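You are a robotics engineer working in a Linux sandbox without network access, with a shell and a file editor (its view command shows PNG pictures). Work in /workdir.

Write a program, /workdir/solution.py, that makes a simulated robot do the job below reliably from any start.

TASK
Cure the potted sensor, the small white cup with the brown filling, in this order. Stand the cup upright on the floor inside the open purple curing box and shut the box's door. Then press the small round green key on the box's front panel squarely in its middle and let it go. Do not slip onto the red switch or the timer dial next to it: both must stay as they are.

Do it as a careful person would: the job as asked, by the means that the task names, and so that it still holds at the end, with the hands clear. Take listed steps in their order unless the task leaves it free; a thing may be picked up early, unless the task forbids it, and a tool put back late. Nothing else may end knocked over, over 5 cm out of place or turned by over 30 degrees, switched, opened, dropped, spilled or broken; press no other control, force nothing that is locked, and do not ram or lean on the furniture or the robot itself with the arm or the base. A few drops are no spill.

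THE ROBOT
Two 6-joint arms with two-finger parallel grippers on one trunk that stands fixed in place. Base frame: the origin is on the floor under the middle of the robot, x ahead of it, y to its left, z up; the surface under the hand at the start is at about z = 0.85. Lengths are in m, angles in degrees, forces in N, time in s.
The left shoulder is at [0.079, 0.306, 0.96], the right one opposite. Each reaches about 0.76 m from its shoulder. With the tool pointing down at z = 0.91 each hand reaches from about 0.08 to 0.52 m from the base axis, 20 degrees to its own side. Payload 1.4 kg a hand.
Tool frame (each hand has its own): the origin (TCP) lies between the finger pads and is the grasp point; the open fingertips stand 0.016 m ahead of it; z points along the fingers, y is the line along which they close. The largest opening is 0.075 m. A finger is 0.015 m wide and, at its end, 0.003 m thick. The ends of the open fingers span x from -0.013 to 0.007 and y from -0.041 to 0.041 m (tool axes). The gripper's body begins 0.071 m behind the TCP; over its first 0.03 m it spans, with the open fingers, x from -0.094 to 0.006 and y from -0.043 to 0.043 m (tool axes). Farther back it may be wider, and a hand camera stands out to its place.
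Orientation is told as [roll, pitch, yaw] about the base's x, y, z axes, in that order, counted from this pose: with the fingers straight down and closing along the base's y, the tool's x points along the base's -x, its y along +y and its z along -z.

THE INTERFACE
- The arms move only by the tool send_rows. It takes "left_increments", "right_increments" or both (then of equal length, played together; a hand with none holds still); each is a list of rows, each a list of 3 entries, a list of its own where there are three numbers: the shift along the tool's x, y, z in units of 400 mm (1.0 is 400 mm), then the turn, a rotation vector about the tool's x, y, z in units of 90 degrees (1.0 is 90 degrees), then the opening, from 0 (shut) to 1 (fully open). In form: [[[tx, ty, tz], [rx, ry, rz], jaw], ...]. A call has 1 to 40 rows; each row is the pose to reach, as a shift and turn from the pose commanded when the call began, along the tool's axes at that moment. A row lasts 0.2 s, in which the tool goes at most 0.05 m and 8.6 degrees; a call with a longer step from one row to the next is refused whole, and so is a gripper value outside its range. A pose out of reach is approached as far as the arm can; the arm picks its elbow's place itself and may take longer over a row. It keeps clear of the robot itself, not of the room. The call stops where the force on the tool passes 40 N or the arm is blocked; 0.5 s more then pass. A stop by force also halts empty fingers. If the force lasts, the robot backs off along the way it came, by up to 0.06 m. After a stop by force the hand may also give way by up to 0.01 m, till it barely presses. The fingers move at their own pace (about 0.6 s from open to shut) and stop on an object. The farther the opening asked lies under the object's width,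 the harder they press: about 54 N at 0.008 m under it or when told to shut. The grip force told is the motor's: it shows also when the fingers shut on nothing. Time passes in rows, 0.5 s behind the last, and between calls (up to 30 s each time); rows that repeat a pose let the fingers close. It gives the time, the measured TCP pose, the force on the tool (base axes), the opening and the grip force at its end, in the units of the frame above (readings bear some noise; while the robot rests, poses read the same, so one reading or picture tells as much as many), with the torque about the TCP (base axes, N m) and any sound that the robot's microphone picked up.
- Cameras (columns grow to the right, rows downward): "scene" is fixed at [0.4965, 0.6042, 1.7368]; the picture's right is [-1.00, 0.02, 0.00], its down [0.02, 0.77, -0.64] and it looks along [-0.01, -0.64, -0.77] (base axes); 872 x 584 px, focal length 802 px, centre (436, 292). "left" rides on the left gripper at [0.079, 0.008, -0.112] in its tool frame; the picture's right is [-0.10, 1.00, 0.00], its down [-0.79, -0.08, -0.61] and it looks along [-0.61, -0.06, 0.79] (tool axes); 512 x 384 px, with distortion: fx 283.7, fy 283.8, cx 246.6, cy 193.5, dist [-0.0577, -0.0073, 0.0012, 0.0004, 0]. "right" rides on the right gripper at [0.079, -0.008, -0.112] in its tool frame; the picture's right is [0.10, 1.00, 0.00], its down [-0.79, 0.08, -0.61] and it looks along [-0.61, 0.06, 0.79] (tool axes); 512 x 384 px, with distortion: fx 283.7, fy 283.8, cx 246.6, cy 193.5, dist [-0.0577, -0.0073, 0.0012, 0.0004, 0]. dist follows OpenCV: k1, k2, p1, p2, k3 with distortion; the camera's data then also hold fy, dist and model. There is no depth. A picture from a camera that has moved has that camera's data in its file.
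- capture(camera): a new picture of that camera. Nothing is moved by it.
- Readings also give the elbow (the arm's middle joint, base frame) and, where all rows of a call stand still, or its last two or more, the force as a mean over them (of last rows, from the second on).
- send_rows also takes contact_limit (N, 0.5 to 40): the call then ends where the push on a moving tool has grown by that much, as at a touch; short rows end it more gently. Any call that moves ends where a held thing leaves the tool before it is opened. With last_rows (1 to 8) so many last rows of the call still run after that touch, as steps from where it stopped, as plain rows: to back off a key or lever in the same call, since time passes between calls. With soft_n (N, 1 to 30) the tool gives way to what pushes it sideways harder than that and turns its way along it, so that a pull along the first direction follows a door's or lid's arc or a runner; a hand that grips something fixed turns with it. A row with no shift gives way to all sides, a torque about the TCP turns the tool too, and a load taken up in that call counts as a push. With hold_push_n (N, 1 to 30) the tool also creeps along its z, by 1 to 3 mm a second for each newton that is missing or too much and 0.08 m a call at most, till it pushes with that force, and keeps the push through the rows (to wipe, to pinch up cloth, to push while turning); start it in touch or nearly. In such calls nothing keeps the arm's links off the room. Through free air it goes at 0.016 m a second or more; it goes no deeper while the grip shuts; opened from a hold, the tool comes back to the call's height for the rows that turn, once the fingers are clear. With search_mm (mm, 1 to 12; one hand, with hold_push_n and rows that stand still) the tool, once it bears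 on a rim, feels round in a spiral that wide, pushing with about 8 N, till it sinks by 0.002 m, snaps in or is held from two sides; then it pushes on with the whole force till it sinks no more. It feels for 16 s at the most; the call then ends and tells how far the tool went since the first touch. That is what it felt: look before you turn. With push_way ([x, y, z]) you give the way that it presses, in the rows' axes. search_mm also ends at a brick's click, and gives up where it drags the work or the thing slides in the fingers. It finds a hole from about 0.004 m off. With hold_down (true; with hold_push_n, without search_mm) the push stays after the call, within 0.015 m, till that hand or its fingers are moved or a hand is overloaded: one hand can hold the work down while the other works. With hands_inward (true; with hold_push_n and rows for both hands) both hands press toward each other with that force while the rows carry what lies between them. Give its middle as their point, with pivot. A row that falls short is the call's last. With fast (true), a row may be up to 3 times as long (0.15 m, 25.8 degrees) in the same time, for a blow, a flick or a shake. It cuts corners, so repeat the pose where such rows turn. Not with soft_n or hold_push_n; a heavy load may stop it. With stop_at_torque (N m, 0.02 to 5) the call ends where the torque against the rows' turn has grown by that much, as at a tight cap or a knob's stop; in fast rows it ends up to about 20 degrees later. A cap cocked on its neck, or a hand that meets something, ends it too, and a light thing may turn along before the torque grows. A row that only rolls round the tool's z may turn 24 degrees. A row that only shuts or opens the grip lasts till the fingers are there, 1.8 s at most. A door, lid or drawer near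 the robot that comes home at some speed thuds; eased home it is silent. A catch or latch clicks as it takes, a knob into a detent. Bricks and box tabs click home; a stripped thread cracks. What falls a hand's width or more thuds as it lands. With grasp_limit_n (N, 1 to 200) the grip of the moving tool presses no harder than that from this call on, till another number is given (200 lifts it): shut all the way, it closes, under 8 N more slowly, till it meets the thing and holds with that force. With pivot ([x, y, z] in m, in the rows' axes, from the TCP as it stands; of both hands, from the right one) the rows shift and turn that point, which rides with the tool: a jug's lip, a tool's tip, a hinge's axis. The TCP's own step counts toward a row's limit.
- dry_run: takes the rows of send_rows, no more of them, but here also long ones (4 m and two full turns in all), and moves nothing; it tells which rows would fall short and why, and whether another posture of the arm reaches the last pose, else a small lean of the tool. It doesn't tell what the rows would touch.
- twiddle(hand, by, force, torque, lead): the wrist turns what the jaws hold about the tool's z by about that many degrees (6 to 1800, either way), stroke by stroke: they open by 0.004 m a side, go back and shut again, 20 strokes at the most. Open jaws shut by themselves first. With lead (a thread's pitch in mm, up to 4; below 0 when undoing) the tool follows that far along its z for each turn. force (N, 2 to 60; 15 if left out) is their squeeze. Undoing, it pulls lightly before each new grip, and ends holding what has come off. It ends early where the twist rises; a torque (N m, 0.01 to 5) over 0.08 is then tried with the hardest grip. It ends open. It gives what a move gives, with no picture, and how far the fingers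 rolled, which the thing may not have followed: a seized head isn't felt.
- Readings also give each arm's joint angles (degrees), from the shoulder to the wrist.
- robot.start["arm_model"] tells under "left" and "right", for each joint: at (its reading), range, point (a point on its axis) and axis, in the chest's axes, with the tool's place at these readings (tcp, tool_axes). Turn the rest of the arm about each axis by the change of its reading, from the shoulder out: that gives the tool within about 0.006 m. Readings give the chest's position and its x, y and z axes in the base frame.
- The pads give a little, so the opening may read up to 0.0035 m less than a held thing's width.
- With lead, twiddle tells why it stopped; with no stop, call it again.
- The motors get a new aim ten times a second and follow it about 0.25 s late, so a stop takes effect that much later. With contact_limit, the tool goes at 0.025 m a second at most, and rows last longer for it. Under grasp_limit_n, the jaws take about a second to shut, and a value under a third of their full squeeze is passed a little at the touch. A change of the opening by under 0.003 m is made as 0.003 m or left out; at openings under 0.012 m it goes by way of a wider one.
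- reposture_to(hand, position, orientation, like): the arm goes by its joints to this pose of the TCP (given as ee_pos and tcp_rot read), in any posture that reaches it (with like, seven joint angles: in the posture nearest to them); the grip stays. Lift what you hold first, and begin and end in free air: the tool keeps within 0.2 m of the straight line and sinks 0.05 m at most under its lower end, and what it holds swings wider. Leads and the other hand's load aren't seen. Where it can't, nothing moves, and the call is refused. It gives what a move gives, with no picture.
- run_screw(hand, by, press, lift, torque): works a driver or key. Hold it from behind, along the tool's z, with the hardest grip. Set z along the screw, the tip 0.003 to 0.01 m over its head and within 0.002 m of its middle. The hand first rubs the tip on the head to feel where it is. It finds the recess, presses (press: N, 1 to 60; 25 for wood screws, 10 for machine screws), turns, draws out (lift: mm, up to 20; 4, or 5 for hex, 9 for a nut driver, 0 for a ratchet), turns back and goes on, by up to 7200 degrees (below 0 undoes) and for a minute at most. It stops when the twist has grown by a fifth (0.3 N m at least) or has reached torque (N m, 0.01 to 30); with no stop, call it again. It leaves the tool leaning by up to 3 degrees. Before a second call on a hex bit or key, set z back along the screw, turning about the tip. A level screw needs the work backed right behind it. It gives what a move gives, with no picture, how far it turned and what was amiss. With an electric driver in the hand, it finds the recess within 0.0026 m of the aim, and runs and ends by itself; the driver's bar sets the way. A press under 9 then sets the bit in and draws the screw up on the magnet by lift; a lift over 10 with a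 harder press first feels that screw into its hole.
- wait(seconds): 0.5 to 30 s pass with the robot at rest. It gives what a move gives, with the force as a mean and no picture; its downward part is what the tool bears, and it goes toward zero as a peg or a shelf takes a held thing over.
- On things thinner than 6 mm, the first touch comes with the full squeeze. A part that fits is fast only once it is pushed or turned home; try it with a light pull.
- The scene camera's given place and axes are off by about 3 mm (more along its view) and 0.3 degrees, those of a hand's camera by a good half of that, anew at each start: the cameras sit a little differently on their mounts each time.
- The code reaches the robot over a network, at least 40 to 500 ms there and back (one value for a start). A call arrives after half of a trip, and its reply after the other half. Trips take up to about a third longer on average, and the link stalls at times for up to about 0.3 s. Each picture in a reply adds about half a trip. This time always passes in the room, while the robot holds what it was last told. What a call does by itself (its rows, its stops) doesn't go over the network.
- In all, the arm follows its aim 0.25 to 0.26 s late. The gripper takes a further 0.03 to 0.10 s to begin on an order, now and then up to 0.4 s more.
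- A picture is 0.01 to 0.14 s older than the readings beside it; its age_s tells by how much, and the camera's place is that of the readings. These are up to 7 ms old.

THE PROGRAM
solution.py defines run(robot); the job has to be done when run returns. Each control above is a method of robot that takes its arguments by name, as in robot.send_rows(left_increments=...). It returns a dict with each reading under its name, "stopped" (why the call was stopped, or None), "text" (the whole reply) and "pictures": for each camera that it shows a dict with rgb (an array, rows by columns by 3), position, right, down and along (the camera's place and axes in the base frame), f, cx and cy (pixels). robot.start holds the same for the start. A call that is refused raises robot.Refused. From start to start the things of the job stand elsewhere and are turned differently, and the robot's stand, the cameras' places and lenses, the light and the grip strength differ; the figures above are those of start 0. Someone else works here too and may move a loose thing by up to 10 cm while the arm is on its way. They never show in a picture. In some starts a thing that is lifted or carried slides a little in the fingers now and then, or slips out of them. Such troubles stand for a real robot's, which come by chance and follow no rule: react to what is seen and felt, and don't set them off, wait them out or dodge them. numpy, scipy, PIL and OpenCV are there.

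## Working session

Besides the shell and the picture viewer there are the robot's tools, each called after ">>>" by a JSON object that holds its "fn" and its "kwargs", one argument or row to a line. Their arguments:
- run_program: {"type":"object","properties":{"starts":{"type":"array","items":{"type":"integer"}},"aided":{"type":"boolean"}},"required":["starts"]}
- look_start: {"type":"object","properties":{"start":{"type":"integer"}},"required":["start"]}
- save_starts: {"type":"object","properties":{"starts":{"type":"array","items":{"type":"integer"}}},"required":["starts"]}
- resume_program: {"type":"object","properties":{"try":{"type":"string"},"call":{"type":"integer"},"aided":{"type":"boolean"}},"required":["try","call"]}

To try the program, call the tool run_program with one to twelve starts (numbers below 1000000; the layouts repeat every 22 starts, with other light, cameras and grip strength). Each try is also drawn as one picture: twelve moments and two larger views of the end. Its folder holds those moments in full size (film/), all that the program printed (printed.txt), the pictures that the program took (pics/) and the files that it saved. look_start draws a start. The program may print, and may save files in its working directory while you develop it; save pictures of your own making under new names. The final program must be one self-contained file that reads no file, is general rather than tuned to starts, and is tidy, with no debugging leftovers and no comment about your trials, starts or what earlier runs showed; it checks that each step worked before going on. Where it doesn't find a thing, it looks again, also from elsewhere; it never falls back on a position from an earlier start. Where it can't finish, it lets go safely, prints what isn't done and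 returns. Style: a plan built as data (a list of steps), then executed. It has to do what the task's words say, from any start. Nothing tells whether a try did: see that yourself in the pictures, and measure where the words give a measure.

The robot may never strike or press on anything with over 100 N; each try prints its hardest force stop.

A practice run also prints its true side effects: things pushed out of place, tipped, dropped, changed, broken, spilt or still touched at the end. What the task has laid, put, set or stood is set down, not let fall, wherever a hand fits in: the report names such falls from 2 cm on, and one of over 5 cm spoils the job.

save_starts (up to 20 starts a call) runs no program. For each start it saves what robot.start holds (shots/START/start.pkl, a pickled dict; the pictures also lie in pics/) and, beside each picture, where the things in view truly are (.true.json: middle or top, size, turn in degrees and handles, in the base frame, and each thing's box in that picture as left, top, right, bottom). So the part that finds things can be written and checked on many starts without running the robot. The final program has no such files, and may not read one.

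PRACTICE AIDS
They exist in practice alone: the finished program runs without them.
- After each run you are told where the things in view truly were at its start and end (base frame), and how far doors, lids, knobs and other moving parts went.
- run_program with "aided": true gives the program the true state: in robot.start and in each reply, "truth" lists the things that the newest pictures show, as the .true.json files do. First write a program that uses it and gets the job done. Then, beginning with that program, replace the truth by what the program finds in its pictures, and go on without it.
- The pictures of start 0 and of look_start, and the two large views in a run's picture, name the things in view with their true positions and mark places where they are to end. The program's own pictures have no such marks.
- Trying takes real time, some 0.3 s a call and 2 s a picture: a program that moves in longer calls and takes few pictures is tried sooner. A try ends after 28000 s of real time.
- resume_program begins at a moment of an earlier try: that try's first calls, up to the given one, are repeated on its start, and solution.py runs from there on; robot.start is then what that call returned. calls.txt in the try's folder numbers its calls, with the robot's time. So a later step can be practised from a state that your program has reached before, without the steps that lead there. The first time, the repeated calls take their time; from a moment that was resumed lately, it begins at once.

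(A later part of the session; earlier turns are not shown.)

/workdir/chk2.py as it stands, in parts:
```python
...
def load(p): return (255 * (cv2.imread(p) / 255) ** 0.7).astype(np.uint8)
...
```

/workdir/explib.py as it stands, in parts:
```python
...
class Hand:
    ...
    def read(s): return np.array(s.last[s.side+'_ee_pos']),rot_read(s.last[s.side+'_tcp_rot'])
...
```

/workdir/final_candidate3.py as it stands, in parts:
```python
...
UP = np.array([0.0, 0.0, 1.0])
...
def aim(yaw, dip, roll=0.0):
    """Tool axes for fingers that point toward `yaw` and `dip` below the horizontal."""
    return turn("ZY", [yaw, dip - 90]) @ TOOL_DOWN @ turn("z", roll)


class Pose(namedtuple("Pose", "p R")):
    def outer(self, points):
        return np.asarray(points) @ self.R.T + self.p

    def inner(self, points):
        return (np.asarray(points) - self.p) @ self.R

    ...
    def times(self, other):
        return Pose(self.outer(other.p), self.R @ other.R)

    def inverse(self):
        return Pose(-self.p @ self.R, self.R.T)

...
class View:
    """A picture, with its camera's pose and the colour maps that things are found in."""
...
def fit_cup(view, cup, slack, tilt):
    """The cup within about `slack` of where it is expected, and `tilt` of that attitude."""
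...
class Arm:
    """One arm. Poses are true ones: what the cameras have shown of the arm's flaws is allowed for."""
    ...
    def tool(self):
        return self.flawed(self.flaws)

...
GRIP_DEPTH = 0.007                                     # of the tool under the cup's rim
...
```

View /workdir/v/c1.png

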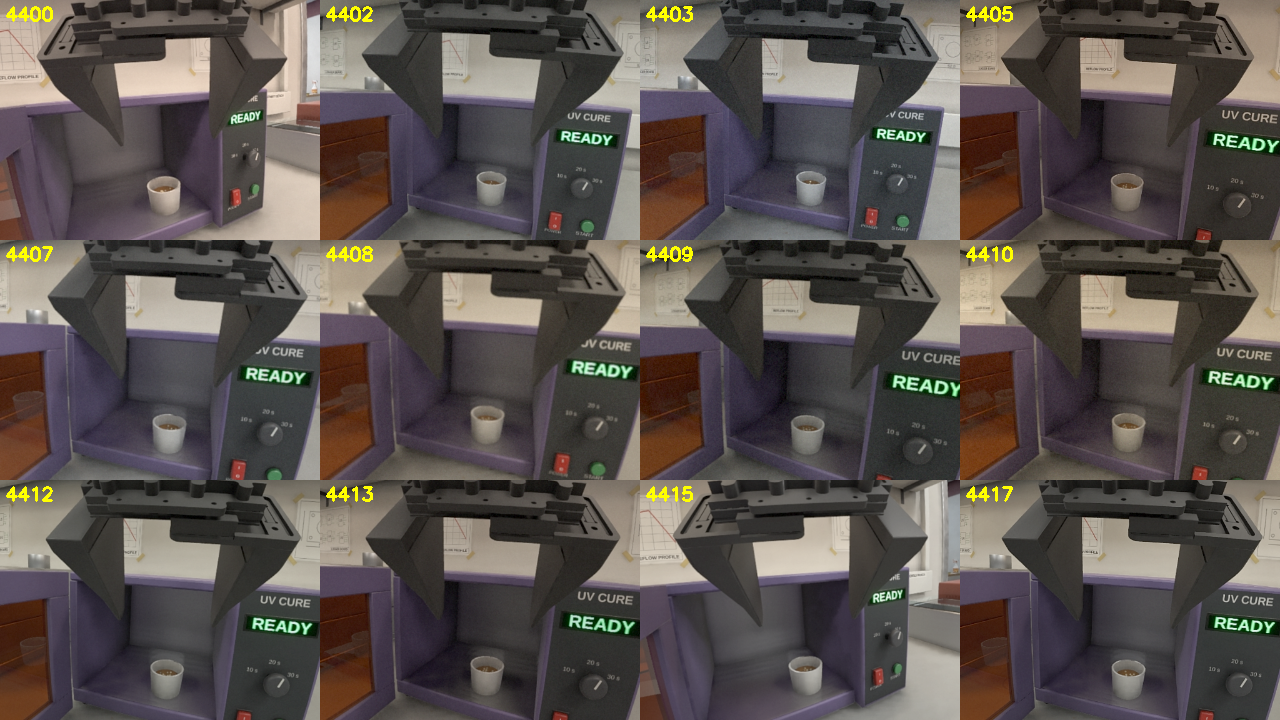

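View /workdir/v/c3.png

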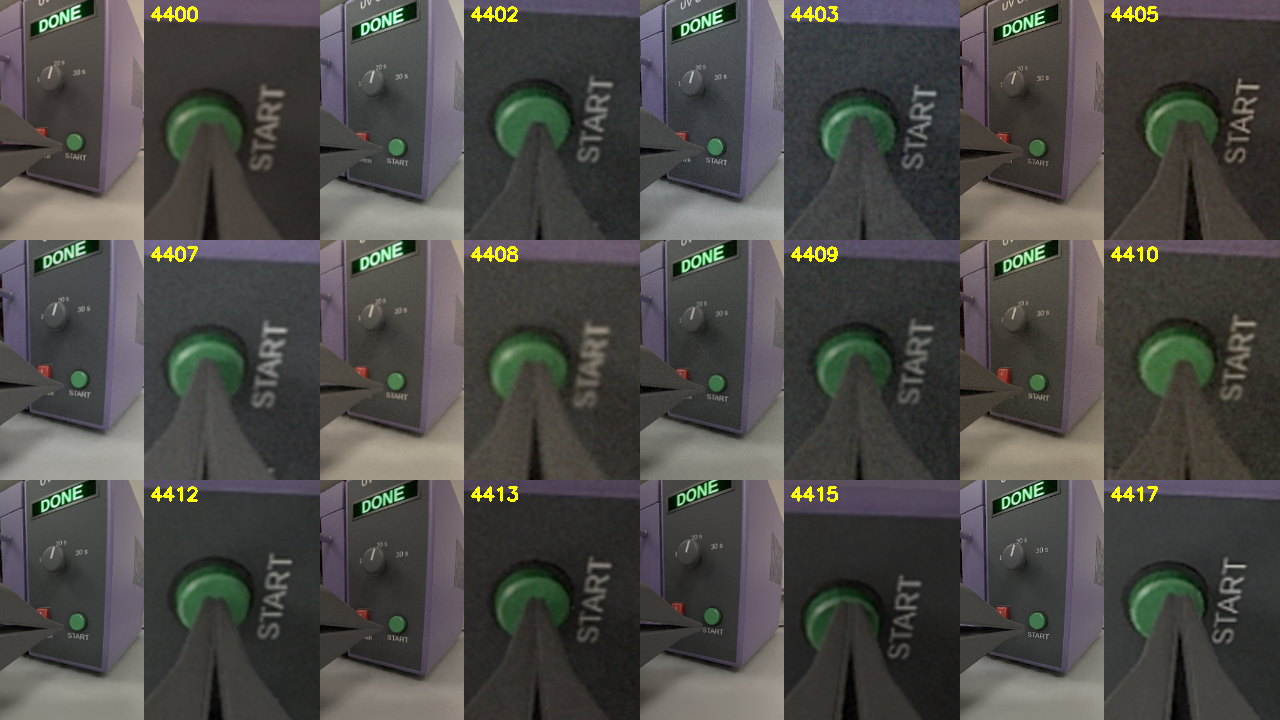

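View /workdir/v/c4.png

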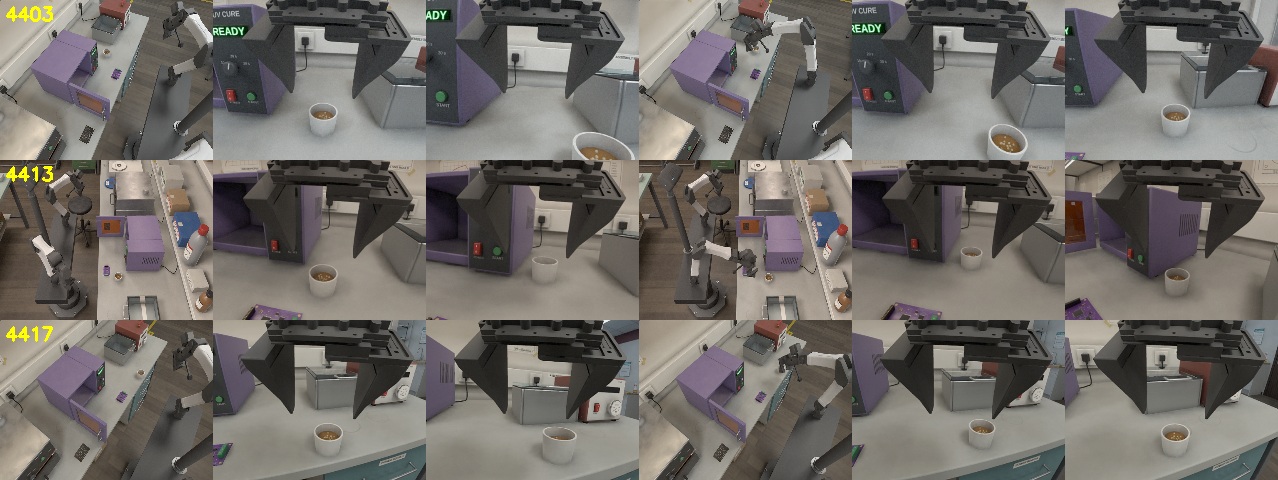

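```bash
cd /workdir && cat > chk4.py <<'EOF'
import sys, glob, json, pickle, types, cv2, numpy as np
from vis import *
np.set_printoptions(precision=0, suppress=True, linewidth=200)
st = pickle.load(open('shots/0/start.pkl', 'rb')); robot = types.SimpleNamespace(start=st)
mount = {s: Arm(robot, s).read.inverse().times(View(st['pictures'][s]).camera) for s in ('left', 'right')}
for s in sys.argv[2:]:
    out, last = [], -9
    for k, p in enumerate(p for p in sorted(glob.glob(f'runs/{sys.argv[1]}_start{s}/pics/*.png')) if 'scene' not in p):
        d = json.load(open(p[:-4] + '.json')); d['rgb'] = cv2.imread(p)[:, :, ::-1]
        v = View(d); side = 'left' if 'left' in p else 'right'; tool = v.camera.times(mount[side].inverse())
        if k < 7 or tool.p[2] > 0.945 or abs(tool.R[2, 1]) > 0.5: continue
        fits = []
        for dip in (45, 38, 31):
            held = Pose(-GRIP_DEPTH * UP, aim(0, dip)).inverse()
            fits.append(fit_cup(v, tool.times(held), 0.008, 4))
        f = max(fits, key=lambda f: f.count)
        if f.share > 0.6 and f.count > 20:
            out.append(('| ' if k != last + 1 else '') + str(tool.inner(f.found.outer([0, 0, -0.02]))[[0, 2]] * 1e3)); last = k
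    print(s, ' '.join(out))
EOF
python3 chk4.py 025 4400 4402 4403 4405 4407 4408 4409 4410 4412 4413 4415 4417; cmp solution.py final_candidate3.py && cmp solution.py vis.py && echo same; awk 'length>120' solution.py | wc -l; tail -4 solution.py
```

```text
4400 | [10.  7.] [10.  7.] [10.  7.] [10.  7.]
4402 | [10.  9.] [10.  9.] [10.  9.] [10.  8.] | [14.  2.] [14.  2.] [14.  2.]
4403 | [ 9. -1.] [ 8. 11.] [ 8. 11.] [ 8. 12.] [ 8. 11.] | [11. 23.] [9. 4.] [9. 4.] [9. 5.]
4405 | [12. 11.] [12. 11.] [12. 11.] [12. 10.] | [11.  6.] [11.  6.] [11.  6.]
4407 | [8. 8.] [8. 8.] [8. 8.] [8. 8.] | [10.  7.] [10.  7.] [7. 8.]
4408 | [10.  6.] [10.  7.] [10.  6.] [10.  5.]
4409 | [9. 9.] [9. 9.] [9. 9.] [9. 9.] | [12.  7.] [12.  7.] [11.  7.]
4410 | [9. 9.] [10.  9.] [10.  8.] [10.  8.] | [10.  5.] [10.  5.] [6. 8.]
4412 | [9. 6.] [9. 6.] [9. 6.] [9. 6.] | [11.  6.] [11.  6.] [11.  6.]
4413 | [10.  6.] [10.  5.] [10.  7.] [10.  6.] | [9. 7.] [9. 7.] [6. 6.]
4415 | [8. 6.] [8. 6.] [8. 6.] [8. 5.] | [14.  5.] [15.  5.] [15.  5.]
4417 | [12.  9.] [12.  9.] [12.  9.] [12.  9.] | [13.  4.] [13.  4.] [12.  3.]
same
0
        tries[step] += 1
        if not job.attempt(step.do):
            job.attempt(Job.recover)
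    print("The cup is in the shut box, the start key was pressed and the cure has run.")
```

View /workdir/runs/025_start4413/film.png

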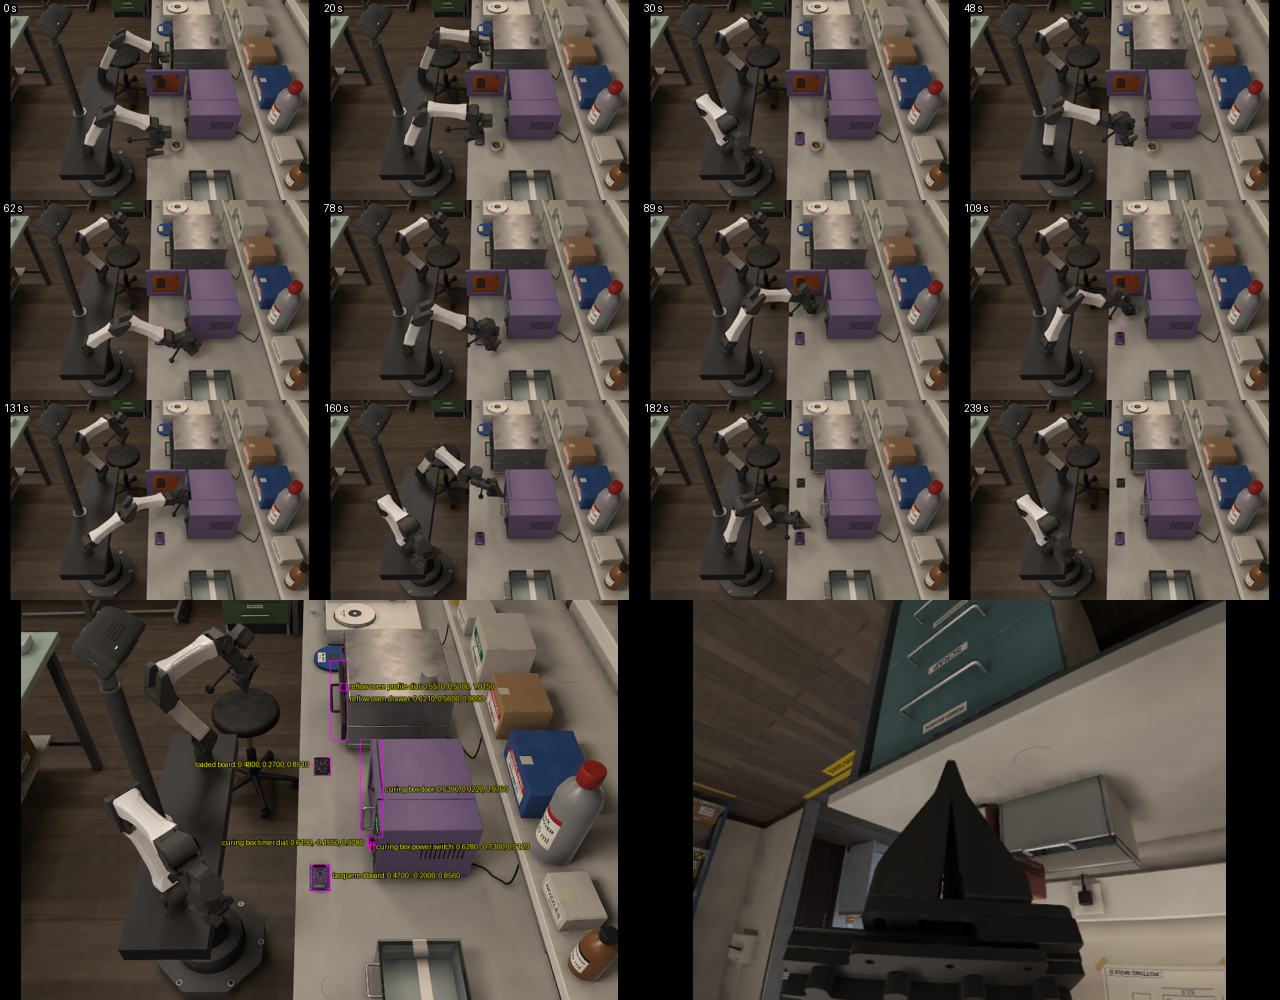

